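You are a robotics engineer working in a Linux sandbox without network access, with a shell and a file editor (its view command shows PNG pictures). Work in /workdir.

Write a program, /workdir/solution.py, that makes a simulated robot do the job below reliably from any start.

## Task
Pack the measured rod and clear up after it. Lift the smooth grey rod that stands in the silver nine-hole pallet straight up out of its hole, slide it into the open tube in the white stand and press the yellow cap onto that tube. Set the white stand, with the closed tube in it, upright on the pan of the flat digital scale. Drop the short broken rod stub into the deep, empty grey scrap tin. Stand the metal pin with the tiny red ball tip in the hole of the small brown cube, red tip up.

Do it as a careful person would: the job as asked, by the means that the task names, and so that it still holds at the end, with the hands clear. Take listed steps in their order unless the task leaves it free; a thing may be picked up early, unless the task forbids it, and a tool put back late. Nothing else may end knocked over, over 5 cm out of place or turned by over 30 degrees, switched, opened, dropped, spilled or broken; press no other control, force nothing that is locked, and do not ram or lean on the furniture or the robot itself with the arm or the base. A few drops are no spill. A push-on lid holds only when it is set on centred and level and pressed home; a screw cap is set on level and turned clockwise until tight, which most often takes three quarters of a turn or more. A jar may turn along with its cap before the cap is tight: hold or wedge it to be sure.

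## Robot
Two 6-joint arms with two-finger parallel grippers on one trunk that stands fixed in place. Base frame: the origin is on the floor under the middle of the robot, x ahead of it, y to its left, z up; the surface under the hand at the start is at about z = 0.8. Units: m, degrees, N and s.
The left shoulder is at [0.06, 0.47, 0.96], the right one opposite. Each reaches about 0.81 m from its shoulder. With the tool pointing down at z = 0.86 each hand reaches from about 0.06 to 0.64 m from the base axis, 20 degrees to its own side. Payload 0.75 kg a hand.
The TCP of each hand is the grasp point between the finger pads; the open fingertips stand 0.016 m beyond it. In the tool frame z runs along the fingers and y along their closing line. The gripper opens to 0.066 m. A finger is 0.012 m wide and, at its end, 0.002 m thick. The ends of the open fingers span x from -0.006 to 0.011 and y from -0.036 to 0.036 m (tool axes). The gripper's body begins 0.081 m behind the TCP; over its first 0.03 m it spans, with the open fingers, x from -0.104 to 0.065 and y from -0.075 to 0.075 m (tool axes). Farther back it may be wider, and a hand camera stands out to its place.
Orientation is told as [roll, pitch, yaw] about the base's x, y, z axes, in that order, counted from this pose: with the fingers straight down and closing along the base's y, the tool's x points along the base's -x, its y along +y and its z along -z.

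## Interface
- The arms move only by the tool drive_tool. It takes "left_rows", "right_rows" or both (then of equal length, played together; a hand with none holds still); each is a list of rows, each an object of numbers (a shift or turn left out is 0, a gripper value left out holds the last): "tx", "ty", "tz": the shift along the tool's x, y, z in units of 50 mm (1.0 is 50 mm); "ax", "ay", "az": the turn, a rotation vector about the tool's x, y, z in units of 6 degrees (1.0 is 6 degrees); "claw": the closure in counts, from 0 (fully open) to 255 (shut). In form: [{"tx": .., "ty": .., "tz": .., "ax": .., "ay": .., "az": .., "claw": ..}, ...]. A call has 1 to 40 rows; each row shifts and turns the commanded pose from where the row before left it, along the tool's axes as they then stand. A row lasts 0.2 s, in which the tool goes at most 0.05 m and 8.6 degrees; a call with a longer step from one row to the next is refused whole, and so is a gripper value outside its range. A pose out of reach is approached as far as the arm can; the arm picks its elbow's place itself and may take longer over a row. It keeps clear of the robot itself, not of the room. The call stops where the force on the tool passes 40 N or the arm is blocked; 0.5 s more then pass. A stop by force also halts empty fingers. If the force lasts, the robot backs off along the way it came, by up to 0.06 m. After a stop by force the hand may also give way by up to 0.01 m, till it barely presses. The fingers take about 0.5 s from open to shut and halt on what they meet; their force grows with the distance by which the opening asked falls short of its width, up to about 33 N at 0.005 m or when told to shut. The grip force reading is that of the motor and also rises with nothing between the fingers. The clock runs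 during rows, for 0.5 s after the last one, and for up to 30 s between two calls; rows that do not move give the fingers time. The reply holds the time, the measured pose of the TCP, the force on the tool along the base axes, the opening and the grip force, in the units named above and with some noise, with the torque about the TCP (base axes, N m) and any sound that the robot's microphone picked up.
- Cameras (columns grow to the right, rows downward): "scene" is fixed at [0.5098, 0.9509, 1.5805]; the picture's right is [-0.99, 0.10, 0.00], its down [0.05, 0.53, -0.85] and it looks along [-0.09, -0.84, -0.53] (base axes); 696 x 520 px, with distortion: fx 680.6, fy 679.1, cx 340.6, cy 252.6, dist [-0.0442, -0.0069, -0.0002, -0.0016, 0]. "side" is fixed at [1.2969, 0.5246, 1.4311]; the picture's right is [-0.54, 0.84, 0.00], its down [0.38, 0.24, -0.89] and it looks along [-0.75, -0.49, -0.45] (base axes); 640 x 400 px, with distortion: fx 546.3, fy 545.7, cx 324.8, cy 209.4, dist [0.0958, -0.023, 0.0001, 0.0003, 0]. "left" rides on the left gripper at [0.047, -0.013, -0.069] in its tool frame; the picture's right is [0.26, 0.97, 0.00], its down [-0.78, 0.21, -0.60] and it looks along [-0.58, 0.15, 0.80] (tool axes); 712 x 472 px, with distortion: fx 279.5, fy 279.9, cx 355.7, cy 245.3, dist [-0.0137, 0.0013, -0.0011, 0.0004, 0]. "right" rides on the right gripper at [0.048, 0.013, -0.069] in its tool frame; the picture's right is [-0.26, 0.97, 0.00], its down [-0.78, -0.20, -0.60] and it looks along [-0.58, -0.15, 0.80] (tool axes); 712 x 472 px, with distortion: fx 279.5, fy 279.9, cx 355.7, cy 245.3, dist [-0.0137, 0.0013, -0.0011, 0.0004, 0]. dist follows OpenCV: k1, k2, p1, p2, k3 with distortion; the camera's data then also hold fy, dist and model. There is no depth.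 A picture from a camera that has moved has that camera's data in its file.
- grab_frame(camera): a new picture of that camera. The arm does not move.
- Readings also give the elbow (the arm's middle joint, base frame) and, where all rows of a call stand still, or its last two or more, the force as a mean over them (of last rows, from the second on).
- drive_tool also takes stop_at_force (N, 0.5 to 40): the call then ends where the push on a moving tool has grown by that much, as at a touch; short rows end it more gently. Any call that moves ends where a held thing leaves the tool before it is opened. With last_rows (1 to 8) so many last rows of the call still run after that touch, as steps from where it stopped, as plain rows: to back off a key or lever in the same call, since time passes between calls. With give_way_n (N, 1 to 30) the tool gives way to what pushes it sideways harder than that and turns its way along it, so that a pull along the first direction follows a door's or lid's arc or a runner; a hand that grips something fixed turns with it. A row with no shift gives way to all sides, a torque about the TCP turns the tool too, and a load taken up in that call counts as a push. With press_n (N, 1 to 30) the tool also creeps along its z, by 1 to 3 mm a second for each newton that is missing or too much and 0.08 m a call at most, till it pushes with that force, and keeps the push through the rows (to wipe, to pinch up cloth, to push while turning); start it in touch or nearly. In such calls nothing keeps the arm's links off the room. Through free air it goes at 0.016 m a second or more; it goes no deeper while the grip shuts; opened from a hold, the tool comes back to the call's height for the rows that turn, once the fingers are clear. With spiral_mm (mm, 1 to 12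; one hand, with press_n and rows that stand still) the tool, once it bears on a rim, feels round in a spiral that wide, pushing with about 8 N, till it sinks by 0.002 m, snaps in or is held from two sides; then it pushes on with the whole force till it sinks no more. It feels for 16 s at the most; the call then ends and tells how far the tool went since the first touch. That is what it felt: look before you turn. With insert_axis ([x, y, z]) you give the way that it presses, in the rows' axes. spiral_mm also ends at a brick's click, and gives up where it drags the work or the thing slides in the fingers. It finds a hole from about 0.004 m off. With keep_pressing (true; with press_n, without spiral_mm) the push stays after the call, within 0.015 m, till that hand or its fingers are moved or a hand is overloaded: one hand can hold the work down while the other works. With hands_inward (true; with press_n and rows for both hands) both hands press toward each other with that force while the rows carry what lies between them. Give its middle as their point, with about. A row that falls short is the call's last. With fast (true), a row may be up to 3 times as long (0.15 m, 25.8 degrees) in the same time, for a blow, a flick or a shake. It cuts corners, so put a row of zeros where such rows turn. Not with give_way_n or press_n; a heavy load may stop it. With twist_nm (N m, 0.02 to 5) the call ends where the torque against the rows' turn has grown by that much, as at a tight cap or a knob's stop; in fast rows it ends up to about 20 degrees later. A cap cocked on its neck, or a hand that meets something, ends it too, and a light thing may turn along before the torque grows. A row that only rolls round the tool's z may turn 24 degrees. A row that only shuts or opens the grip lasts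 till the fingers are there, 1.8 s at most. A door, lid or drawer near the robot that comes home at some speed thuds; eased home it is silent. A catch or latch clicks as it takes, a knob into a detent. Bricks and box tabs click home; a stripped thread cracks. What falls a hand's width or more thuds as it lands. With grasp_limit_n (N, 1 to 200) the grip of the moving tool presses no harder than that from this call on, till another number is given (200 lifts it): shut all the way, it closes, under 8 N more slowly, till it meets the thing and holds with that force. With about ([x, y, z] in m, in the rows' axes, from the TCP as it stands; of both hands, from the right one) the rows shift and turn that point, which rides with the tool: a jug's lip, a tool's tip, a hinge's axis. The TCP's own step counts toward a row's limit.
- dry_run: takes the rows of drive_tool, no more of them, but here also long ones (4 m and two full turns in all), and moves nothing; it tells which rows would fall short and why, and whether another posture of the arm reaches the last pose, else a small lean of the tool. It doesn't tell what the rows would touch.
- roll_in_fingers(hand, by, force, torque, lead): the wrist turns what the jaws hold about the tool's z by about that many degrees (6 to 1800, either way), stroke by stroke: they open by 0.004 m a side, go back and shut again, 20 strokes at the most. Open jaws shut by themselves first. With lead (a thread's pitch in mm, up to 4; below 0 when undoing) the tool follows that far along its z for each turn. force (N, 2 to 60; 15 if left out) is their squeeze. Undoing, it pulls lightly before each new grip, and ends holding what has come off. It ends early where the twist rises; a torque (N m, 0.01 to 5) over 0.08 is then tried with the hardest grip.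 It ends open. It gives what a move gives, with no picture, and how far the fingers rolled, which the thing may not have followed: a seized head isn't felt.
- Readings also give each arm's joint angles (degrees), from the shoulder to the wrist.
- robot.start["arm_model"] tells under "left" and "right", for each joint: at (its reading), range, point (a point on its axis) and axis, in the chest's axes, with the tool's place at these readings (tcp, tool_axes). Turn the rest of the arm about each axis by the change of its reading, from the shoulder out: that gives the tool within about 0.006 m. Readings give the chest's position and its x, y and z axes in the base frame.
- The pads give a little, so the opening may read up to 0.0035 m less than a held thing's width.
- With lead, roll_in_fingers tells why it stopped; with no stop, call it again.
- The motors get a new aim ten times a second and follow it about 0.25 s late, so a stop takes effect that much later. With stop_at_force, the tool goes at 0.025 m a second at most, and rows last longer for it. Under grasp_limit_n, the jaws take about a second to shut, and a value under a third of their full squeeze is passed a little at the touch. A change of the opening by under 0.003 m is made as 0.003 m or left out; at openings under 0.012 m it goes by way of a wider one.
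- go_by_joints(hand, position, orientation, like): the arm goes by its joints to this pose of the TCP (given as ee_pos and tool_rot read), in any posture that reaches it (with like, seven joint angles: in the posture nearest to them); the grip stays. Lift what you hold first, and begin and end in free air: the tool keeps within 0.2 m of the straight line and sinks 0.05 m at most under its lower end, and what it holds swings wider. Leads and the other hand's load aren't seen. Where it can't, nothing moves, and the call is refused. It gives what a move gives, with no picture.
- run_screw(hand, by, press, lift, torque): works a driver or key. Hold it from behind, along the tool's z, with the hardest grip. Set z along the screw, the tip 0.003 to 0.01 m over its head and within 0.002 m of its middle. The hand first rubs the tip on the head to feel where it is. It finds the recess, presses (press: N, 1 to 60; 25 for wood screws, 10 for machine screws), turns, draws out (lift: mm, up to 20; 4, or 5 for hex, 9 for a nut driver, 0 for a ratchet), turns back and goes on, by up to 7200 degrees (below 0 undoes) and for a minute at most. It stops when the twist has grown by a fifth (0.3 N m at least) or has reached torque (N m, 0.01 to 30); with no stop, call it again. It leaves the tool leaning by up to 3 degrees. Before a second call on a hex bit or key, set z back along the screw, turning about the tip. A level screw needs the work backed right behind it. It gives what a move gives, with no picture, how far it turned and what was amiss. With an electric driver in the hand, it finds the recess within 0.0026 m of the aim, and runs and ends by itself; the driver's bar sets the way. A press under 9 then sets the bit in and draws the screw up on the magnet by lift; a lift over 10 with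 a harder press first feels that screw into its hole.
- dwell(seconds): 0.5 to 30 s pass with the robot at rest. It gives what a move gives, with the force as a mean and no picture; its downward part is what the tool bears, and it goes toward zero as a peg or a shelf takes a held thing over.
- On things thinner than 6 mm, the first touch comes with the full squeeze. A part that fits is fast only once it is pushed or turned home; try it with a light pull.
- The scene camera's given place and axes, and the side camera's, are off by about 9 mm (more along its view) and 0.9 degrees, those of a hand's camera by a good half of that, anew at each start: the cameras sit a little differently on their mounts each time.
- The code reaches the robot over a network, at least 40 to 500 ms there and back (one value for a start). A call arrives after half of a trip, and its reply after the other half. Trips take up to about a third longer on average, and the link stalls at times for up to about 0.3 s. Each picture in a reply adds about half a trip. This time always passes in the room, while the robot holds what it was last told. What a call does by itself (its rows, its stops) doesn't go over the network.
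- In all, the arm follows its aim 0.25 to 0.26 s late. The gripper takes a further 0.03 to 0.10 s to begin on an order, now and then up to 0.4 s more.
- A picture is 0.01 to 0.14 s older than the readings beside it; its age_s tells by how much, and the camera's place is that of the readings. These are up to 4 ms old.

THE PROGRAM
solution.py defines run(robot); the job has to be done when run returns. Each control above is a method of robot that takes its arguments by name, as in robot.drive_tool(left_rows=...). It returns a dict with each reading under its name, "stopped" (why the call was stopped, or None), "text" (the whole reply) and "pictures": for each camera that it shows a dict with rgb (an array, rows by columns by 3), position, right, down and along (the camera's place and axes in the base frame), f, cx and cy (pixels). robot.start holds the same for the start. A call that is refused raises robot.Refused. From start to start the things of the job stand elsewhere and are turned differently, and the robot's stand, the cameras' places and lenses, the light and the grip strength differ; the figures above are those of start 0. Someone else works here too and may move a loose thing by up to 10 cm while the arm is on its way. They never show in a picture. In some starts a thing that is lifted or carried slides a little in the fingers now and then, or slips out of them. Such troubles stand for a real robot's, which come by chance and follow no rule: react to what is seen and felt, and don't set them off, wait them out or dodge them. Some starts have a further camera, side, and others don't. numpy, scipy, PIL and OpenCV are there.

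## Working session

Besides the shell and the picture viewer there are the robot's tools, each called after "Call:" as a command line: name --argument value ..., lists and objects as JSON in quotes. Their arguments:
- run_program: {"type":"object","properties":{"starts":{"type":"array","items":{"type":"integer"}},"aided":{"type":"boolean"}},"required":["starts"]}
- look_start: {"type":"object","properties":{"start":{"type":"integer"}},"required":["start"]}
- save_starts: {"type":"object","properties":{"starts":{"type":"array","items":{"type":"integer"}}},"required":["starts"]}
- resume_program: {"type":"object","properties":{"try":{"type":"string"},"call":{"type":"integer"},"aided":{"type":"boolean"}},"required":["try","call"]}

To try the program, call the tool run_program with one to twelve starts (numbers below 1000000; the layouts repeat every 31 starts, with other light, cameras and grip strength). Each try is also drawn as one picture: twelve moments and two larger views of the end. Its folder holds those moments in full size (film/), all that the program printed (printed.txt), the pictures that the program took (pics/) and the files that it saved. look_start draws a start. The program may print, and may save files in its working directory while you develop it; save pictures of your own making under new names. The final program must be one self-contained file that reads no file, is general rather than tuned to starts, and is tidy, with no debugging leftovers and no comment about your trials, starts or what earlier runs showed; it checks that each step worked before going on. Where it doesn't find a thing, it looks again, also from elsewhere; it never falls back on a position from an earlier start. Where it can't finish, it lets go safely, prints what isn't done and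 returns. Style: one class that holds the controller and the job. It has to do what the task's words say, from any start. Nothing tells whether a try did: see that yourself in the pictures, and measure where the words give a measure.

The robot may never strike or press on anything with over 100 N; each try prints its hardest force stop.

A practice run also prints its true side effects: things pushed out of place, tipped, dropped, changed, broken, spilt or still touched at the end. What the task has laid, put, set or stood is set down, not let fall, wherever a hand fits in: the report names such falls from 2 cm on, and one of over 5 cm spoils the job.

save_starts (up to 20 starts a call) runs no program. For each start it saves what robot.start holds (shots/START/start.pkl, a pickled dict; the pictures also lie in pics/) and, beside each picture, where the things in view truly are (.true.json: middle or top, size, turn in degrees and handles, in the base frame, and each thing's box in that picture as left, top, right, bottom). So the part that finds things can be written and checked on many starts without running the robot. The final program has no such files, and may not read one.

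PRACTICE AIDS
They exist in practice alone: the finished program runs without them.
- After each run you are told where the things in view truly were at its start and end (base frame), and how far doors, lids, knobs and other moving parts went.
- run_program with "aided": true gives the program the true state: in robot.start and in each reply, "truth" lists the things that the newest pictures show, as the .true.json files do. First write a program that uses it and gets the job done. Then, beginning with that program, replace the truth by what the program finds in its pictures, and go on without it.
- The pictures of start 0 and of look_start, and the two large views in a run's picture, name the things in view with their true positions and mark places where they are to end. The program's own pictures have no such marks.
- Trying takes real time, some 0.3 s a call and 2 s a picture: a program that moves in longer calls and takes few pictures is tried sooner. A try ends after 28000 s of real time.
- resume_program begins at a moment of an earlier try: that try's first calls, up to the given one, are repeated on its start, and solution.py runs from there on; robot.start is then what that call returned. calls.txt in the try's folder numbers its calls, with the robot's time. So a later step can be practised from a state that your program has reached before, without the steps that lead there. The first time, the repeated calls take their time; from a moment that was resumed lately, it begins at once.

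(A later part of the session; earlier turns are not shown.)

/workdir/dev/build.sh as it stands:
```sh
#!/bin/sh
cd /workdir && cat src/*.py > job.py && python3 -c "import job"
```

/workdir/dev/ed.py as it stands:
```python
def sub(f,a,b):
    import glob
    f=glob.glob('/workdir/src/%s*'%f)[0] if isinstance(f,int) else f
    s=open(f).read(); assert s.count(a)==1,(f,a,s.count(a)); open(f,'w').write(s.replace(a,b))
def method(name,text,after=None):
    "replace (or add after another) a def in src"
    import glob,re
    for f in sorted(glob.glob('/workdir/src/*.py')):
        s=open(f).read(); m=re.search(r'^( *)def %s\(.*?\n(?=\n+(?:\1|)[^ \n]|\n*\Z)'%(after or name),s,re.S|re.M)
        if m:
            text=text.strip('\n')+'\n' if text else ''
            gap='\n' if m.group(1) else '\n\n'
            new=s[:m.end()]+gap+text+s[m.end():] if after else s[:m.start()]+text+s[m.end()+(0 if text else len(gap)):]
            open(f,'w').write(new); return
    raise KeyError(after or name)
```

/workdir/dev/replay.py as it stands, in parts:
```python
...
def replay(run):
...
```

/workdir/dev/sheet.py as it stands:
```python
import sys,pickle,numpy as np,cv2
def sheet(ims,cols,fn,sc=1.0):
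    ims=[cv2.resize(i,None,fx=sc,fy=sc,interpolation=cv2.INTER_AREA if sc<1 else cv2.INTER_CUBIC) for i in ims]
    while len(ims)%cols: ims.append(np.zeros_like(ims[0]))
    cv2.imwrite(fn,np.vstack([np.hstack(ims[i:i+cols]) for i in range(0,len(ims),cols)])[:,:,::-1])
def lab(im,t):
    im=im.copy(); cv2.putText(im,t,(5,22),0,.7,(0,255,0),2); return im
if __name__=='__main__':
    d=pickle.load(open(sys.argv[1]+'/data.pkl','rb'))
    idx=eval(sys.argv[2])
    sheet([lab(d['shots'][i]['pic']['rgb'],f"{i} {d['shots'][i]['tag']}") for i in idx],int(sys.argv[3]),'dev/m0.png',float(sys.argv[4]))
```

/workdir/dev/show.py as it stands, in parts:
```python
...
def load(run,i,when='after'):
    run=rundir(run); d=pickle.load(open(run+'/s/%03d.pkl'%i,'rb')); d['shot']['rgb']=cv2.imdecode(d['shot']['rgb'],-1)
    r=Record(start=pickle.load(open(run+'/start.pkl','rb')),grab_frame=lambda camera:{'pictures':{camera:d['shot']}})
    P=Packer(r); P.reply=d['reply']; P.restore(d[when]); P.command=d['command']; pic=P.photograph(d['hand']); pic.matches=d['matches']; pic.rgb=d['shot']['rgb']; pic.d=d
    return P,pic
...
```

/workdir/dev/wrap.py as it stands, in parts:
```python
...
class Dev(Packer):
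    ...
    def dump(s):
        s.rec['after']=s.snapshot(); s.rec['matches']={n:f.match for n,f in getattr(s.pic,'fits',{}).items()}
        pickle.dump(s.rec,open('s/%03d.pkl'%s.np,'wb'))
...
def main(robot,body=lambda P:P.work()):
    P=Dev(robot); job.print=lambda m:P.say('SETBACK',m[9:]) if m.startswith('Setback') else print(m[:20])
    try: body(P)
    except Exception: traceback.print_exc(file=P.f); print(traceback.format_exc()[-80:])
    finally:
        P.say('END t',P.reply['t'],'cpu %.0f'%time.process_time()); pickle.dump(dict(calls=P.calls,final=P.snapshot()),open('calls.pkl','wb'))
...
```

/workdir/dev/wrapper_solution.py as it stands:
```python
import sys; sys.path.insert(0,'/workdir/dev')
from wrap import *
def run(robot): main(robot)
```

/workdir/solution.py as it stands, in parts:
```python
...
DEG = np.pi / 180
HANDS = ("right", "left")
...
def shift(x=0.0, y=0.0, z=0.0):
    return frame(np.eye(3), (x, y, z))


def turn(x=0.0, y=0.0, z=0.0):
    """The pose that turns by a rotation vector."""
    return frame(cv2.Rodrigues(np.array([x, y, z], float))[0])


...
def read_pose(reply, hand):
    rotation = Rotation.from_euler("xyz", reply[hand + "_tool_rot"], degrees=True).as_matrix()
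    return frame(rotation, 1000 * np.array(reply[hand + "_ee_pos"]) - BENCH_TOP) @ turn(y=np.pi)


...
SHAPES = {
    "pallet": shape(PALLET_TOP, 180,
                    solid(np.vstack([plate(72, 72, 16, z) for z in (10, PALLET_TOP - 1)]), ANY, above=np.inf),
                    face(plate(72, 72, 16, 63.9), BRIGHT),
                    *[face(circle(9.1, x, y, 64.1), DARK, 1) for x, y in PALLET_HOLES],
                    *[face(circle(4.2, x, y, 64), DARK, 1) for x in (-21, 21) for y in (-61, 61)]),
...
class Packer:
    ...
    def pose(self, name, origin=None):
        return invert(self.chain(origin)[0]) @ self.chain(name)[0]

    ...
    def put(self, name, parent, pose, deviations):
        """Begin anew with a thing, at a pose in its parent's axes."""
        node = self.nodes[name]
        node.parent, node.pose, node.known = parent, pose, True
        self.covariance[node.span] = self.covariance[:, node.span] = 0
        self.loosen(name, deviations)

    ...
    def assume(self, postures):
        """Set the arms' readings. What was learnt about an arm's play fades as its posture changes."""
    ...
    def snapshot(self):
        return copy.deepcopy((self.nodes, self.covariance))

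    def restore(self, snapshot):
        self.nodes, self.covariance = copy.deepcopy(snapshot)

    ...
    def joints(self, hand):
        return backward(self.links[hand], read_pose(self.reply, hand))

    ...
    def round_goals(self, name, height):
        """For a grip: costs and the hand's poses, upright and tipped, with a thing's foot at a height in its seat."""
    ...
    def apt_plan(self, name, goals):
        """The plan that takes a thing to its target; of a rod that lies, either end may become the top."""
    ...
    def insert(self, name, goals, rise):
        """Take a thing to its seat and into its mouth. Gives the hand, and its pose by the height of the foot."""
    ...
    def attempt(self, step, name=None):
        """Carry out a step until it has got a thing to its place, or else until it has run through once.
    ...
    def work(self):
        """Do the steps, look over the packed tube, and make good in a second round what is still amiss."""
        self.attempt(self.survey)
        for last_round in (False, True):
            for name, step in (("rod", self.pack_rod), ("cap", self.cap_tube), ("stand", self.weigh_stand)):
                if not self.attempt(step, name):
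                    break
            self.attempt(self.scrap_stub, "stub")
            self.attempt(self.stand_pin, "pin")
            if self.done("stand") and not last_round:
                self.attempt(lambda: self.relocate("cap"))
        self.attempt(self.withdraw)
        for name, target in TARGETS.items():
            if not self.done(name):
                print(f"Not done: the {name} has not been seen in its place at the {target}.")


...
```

View /workdir/dev/m0.png

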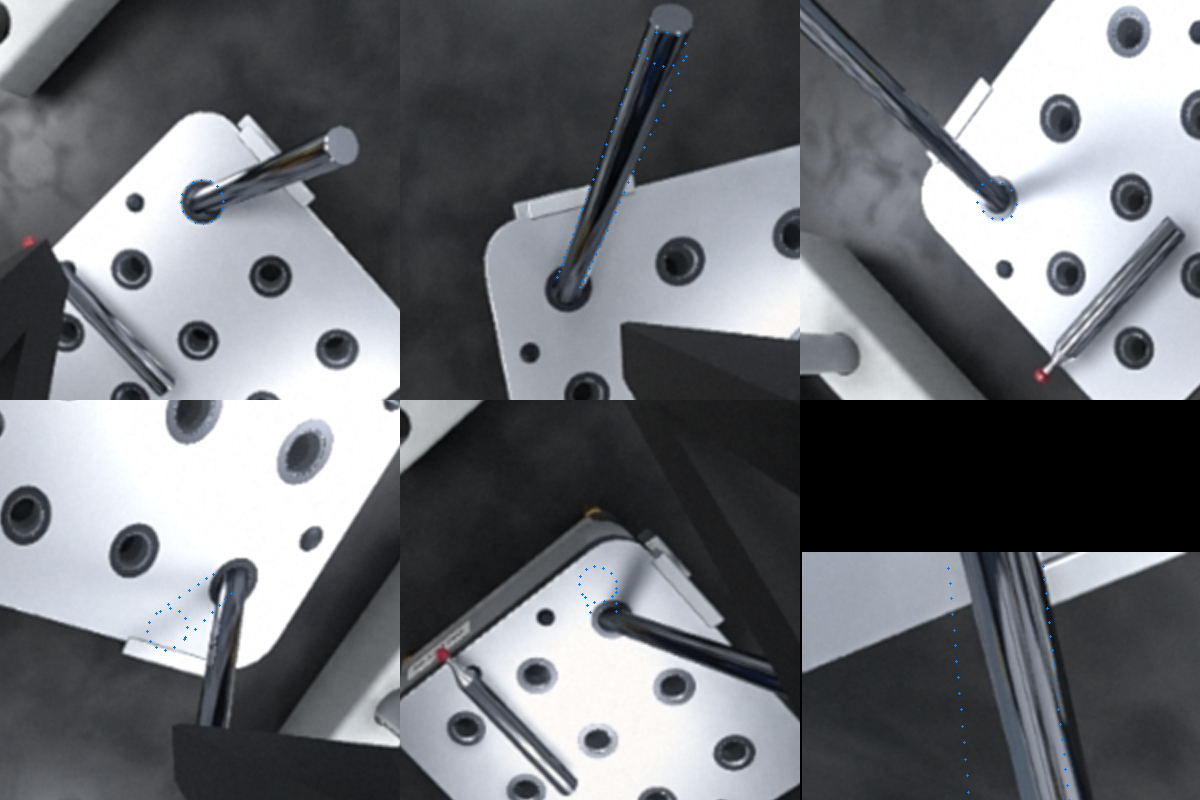

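```bash
cd /workdir/dev; ./py - <<'E'
from ed import *
sub(60,'''        for last_round in (False, True):
''','''        for last_round in (False, True):
            self.searches = dict.fromkeys(SHAPES, 0)
''')
E
./build.sh; cat > t.py <<'E'
from replay import *
P=replay('35_88')
for tl in (10,17,20,29):
  out=[]
  for h in range(0,360,45):
    P.put('rod',None,shift(570,-347,60)@turn(z=h*DEG)@turn(y=tl*DEG),np.zeros(6))
    pl=P.apt_plan('rod',P.round_goals('rod',28)); out.append('%d:%.0f'%(h,pl.cost)+(' h%d rel%.0f'%(pl.grip.height,np.arctan2(-pl.grip.pose[2,0],-pl.grip.pose[2,2])/DEG) if pl.hand else ''))
  print(tl,' | '.join(out))
P.put('rod',None,shift(600,-250,120),np.zeros(6)); P.nodes['rod'].known=False
pickle.dump((P.snapshot(),P.album,P.homes),open('r88.pkl','wb'))
E
./py t.py
cat > exp_88.py <<'E'
import sys; sys.path.insert(0,'/workdir/dev')
from wrap import *
def run(robot):
    class R:
        start=pickle.load(open('/workdir/shots/88/start.pkl','rb'))
        def __getattr__(s,k): return getattr(robot,k)
    def go(P):
        S,P.album,P.homes=pickle.load(open('/workdir/dev/r88.pkl','rb')); P.restore(S); P.reply=robot.start
        P.reply=robot.dwell(seconds=0.5) if 0 else P.reply
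        P.command={h:read_pose(P.reply,h) for h in HANDS}; P.assume({h:P.joints(h) for h in HANDS})
        print(robot.start['stopped'])
        P.attempt(P.pack_rod,'rod')
    main(R(),go)
E
cp exp_88.py ../solution.py
```

```text
10 0:3 h84 rel30 | 45:3 h84 rel30 | 90:4 h84 rel27 | 135:4 h84 rel30 | 180:4 h84 rel25 | 225:4 h84 rel25 | 270:4 h84 rel32 | 315:3 h84 rel30
17 0:4 h84 rel32 | 45:4 h84 rel32 | 90:5 h84 rel26 | 135:4 h84 rel28 | 180:5 h84 rel23 | 225:5 h84 rel28 | 270:5 h84 rel24 | 315:4 h84 rel31
20 0:4 h92 rel35 | 45:4 h92 rel35 | 90:5 h84 rel30 | 135:4 h92 rel25 | 180:5 h92 rel25 | 225:5 h92 rel25 | 270:5 h92 rel25 | 315:5 h92 rel35
29 0:6 h92 rel44 | 45:6 h92 rel44 | 90:6 h84 rel29 | 135:4 h92 rel29 | 180:6 h92 rel24 | 225:4 h92 rel29 | 270:4 h92 rel29 | 315:6 h84 rel39
```

Call:
resume_program --try "035_start88" --call 60 --aided true

```text
start 88: the program ran to its end; ended at 509 s after 112 calls; force stops 0; side effects: none; picture: runs/037_start88/film.png
truly, at the start (base frame, m): carbide rod blank middle [0.569, -0.34, 0.894], turned 180.0 degrees; yellow cap packing tube top [0.6, -0.214, 0.809], turned 180.0 degrees; packing tube middle [0.6, -0.214, 0.85], turned 180.0 degrees; tube stand middle [0.6, -0.214, 0.82], turned 180.0 degrees; flat digital scale pan top [0.638, -0.064, 0.818], turned -90.0 degrees; broken rod stub middle [0.422, 0.042, 0.815], turned 81.0 degrees; carbide scrap tin middle [0.489, 0.102, 0.838], turned -81.0 degrees; ruby tipped master pin middle [0.505, -0.345, 0.869], turned 180.0 degrees; master pin stand bore top [0.42, -0.264, 0.808], turned 180.0 degrees; master pin stand middle [0.42, -0.264, 0.82], turned 180.0 degrees; aluminium rod pallet middle [0.532, -0.382, 0.833], turned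 180.0 degrees; tube cap middle [0.47, -0.194, 0.814], turned 180.0 degrees; oil felt tin middle [0.43, 0.216, 0.808], turned 180.0 degrees; flat digital scale tare button middle [0.534, -0.119, 0.819], slid to -0.0 (shut 0.0, open 0.002); machine hatch door middle [0.44, -0.646, 1.366], slid to 0.0 (shut 0.0, open 0.37); flat digital scale middle [0.62, -0.064, 0.809], turned -90.0 degrees
truly, at the end (base frame, m): carbide rod blank middle [0.6, -0.216, 0.86], turned -169.0 degrees; yellow cap packing tube top [0.6, -0.215, 0.809], turned -179.0 degrees; packing tube middle [0.6, -0.215, 0.85], turned -179.0 degrees; tube stand middle [0.6, -0.214, 0.82], turned 180.0 degrees; flat digital scale pan top [0.638, -0.064, 0.818], turned -90.0 degrees; broken rod stub middle [0.422, 0.042, 0.815], turned 81.0 degrees; carbide scrap tin middle [0.489, 0.102, 0.838], turned -81.0 degrees; ruby tipped master pin middle [0.504, -0.345, 0.869], turned 180.0 degrees; master pin stand bore top [0.42, -0.264, 0.808], turned 180.0 degrees; flat digital scale tare button middle [0.534, -0.119, 0.819], slid to -0.0 (shut 0.0, open 0.002); tube cap middle [0.47, -0.194, 0.814], turned 180.0 degrees; flat digital scale middle [0.62, -0.064, 0.809], turned -90.0 degrees; aluminium rod pallet middle [0.532, -0.382, 0.833], turned 180.0 degrees; master pin stand middle [0.42, -0.264, 0.82], turned 180.0 degrees; steel setting block middle [0.832, -0.132, 0.811], turned 180.0 degrees; felt oiling block middle [0.44, 0.336, 0.812], turned -165.0 degrees
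truly, parts that move: flat digital scale tare button slides from 0 (shut) to 2 (open) mm: -0 at the start, -0 to -0 on the way, -0 at the end; machine hatch door slides from 0 (shut) to 370 (open) mm: 0 at the start, 0 to 0 on the way, 0 at the end; measuring spindle turns from 0 (shut) to 360 (open) degrees: 0 at the start, 0 to 0 on the way, 0 at the end
stopped in row 5 (right hand): the held thing left the tool; the commanded pose is now the measured one
```

```bash
cd /workdir/dev; grep -v '^ *[0-9]* *\. ' ../runs/037_start88/log.txt | cut -c1-150 | head -90
```

```text
  0 > pack_rod
  0  > search rod
  2   PIC 1 r pallet 0.91!18 scale 1.00 stand 1.00 cube 1.00 cap 0.90 tube 0.78 pin 1.00 stub 0.96 
  5   PIC 2 r pallet 0.93!12 scale 1.00 stand 0.98 cube 0.82 tube 0.96 pin 0.75 stub 0.96 
  8   PIC 3 r pallet 0.82 scale 1.00 stand 1.00 tin 0.98 cap 0.90 tube 0.81 
 10   PIC 4 r pallet 1.00 scale 1.00 stand 1.00 cube 0.95 tin 0.84 cap 0.86 tube 0.86 pin 0.73 
 10   > find rod
 10    > slants rod
 10   < find True cpu 32.0
 12   PIC 5 r pallet 0.93 scale 0.98 stand 0.90 tube 0.86 rod 0.45 
 14   PIC 6 r pallet 0.93 scale 1.00 stand 0.99 cap 0.96 tube 0.72 pin 0.79 stub 0.92 rod 0.77 
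 16   PIC 7 r pallet 0.96 stand 1.00 pin 1.00 rod 0.44 
 18   PIC 8 r pallet 0.83 stand 0.98 cube 0.92 cap 0.96 pin 0.83 
 20   PIC 9 r pallet 0.95 scale 1.00 stand 0.99 cube 0.85 tube 0.93 pin 0.76 
 23   PIC 10 r scale 0.78 stand 1.00 tin 0.90 tube 0.87 
 23   > find rod
 23    > slants rod
 23   < find True cpu 55.7
 25   PIC 11 r pallet 0.94 stand 0.91 tube 0.89 rod 0.54 
 27   PIC 12 r pallet 0.93 scale 1.00 stand 0.98 cap 0.96 tube 0.72 pin 0.70 rod 0.80 
 29   PIC 13 r pallet 0.96 pin 1.00 rod 0.59 
 31   PIC 14 r pallet 1.00 scale 1.00 stand 0.93 cube 0.91 tin 0.85 cap 0.89 tube 0.77 pin 0.81 stub 0.92 
 34   PIC 15 l scale 1.00 tin 0.81 stub 0.90 
 38   PIC 16 r pallet 0.98 scale 1.00 stand 1.00 cube 1.00 cap 0.91 tube 0.92 pin 0.78 stub 0.93 
 40   PIC 17 r  
 40   > find rod
 40    > slants rod
 40   < find True cpu 82.2
 42   PIC 18 r pallet 0.94 stand 0.90 tube 0.89 rod 0.62 
 44   PIC 19 r pallet 0.92 scale 1.00 stand 0.99 cap 0.93 tube 0.67 pin 0.76 rod 0.80 
 46   PIC 20 r pallet 0.95 stand 1.00 pin 1.00 rod 0.63 
 46  < search None cpu 177.7
 46  > plan rod
 46  JOINTS plan rod r 6.5 h92 g34 rel45 roll-0 0s
 46  > pick rod 26
 48   PIC 21 r pallet 0.88 rod 0.82 
 48   > steer right
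 49   < steer True 
 49   > slide right 8
 51   < slide 1.8 
 52   PIC 22 r pallet 0.93 rod 0.73 
 52   > slide right 3
 57   < slide -1.5 
 59   PIC 23 r pallet 0.94 rod 0.76 | rod in hand [64.7 0.2 68.0] ax [44.5 0.0]
 59   > lift right rod 26
 59    > slide right 7
 64    < slide -0.0 
 65    PIC 24 r pallet 0.89 rod 0.87 | rod in hand [64.7 0.3 68.0] ax [44.5 0.0]
 65   < lift None 
 65  < pick right 
 65  JOINTS pick rod [14 35 56 -7 78 38]
 67  PIC 25 r pallet 0.90 rod 0.83 | rod in hand [64.8 0.3 67.9] ax [44.6 -0.0]
 67  > relocate tube
 67   > confirm tube
 69    PIC 26 r pallet 0.92 scale 1.00 rod 0.95 stand 0.99 tube 0.94 | rod in hand [64.9 0.3 67.9] ax [44.6 -0.0]
 69   < confirm True
 69  < relocate None 
 70  > enter right rod
 70   > steer right 1.5
 71   < steer True 
 72   PIC 27 r pallet 0.80 rod 0.70 | rod in hand [65.3 0.3 67.6] ax [45.0 -0.0]
 72   > slide right 3 10 1.5
 84   < slide -0.1 
 85   PIC 28 r rod 0.79 | rod in hand [67.0 0.2 66.3] ax [46.4 0.0]
 85   > slide right 1.5 5 0.7
 95   < slide -0.3 
 95   > slide right 1.5 5 0.7
 98   < slide 0.5 
100   PIC 29 r pallet 0.86 tube 0.94 rod 0.85 | rod in hand [66.9 0.2 66.2] ax [46.5 0.0]
100  < enter True 
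100  JOINTS enter rod [ 37  35  67 -45  62  76]
100  > slide right 10
108  < slide 0.1 
108  > release right rod 30
111  < release None 
112  PIC 30 r pallet 0.85 stand 0.97 tube 0.94 rod 0.92 
112 < pack_rod None cpu 180.5
112 STATE pallet[527.5 -388.8 33.2] scale[624.6 -71.5 9.0] stand[602.6 -221.3 19.7] cube[421.9 -269.4 19.8] tin[495.2 96.2 38.0] cap[472.7 -199.9 13.6
112 END t 508.3 cpu 181
```

```bash
cd /workdir/dev; cp ../shots/88/start.pkl ../runs/037_start88/start.pkl; ./py show.py "37_88:5,6,7,27" 2 1
```

```text
(no output)
```

View /workdir/dev/m0.png

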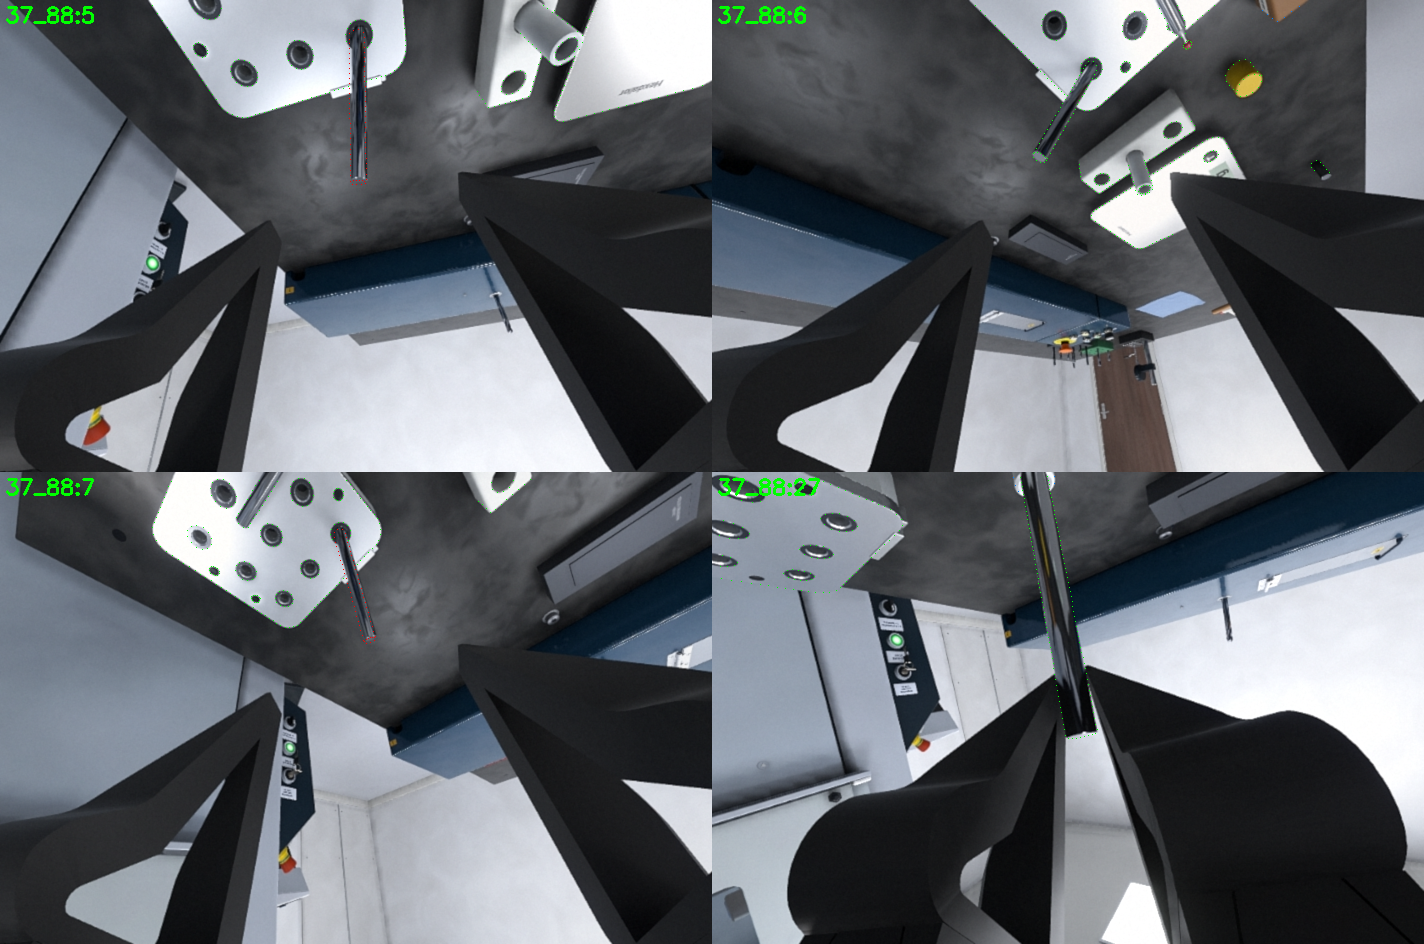

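```bash
cd /workdir; cp dev/wrapper_solution.py solution.py
```

```text
(no output)
```

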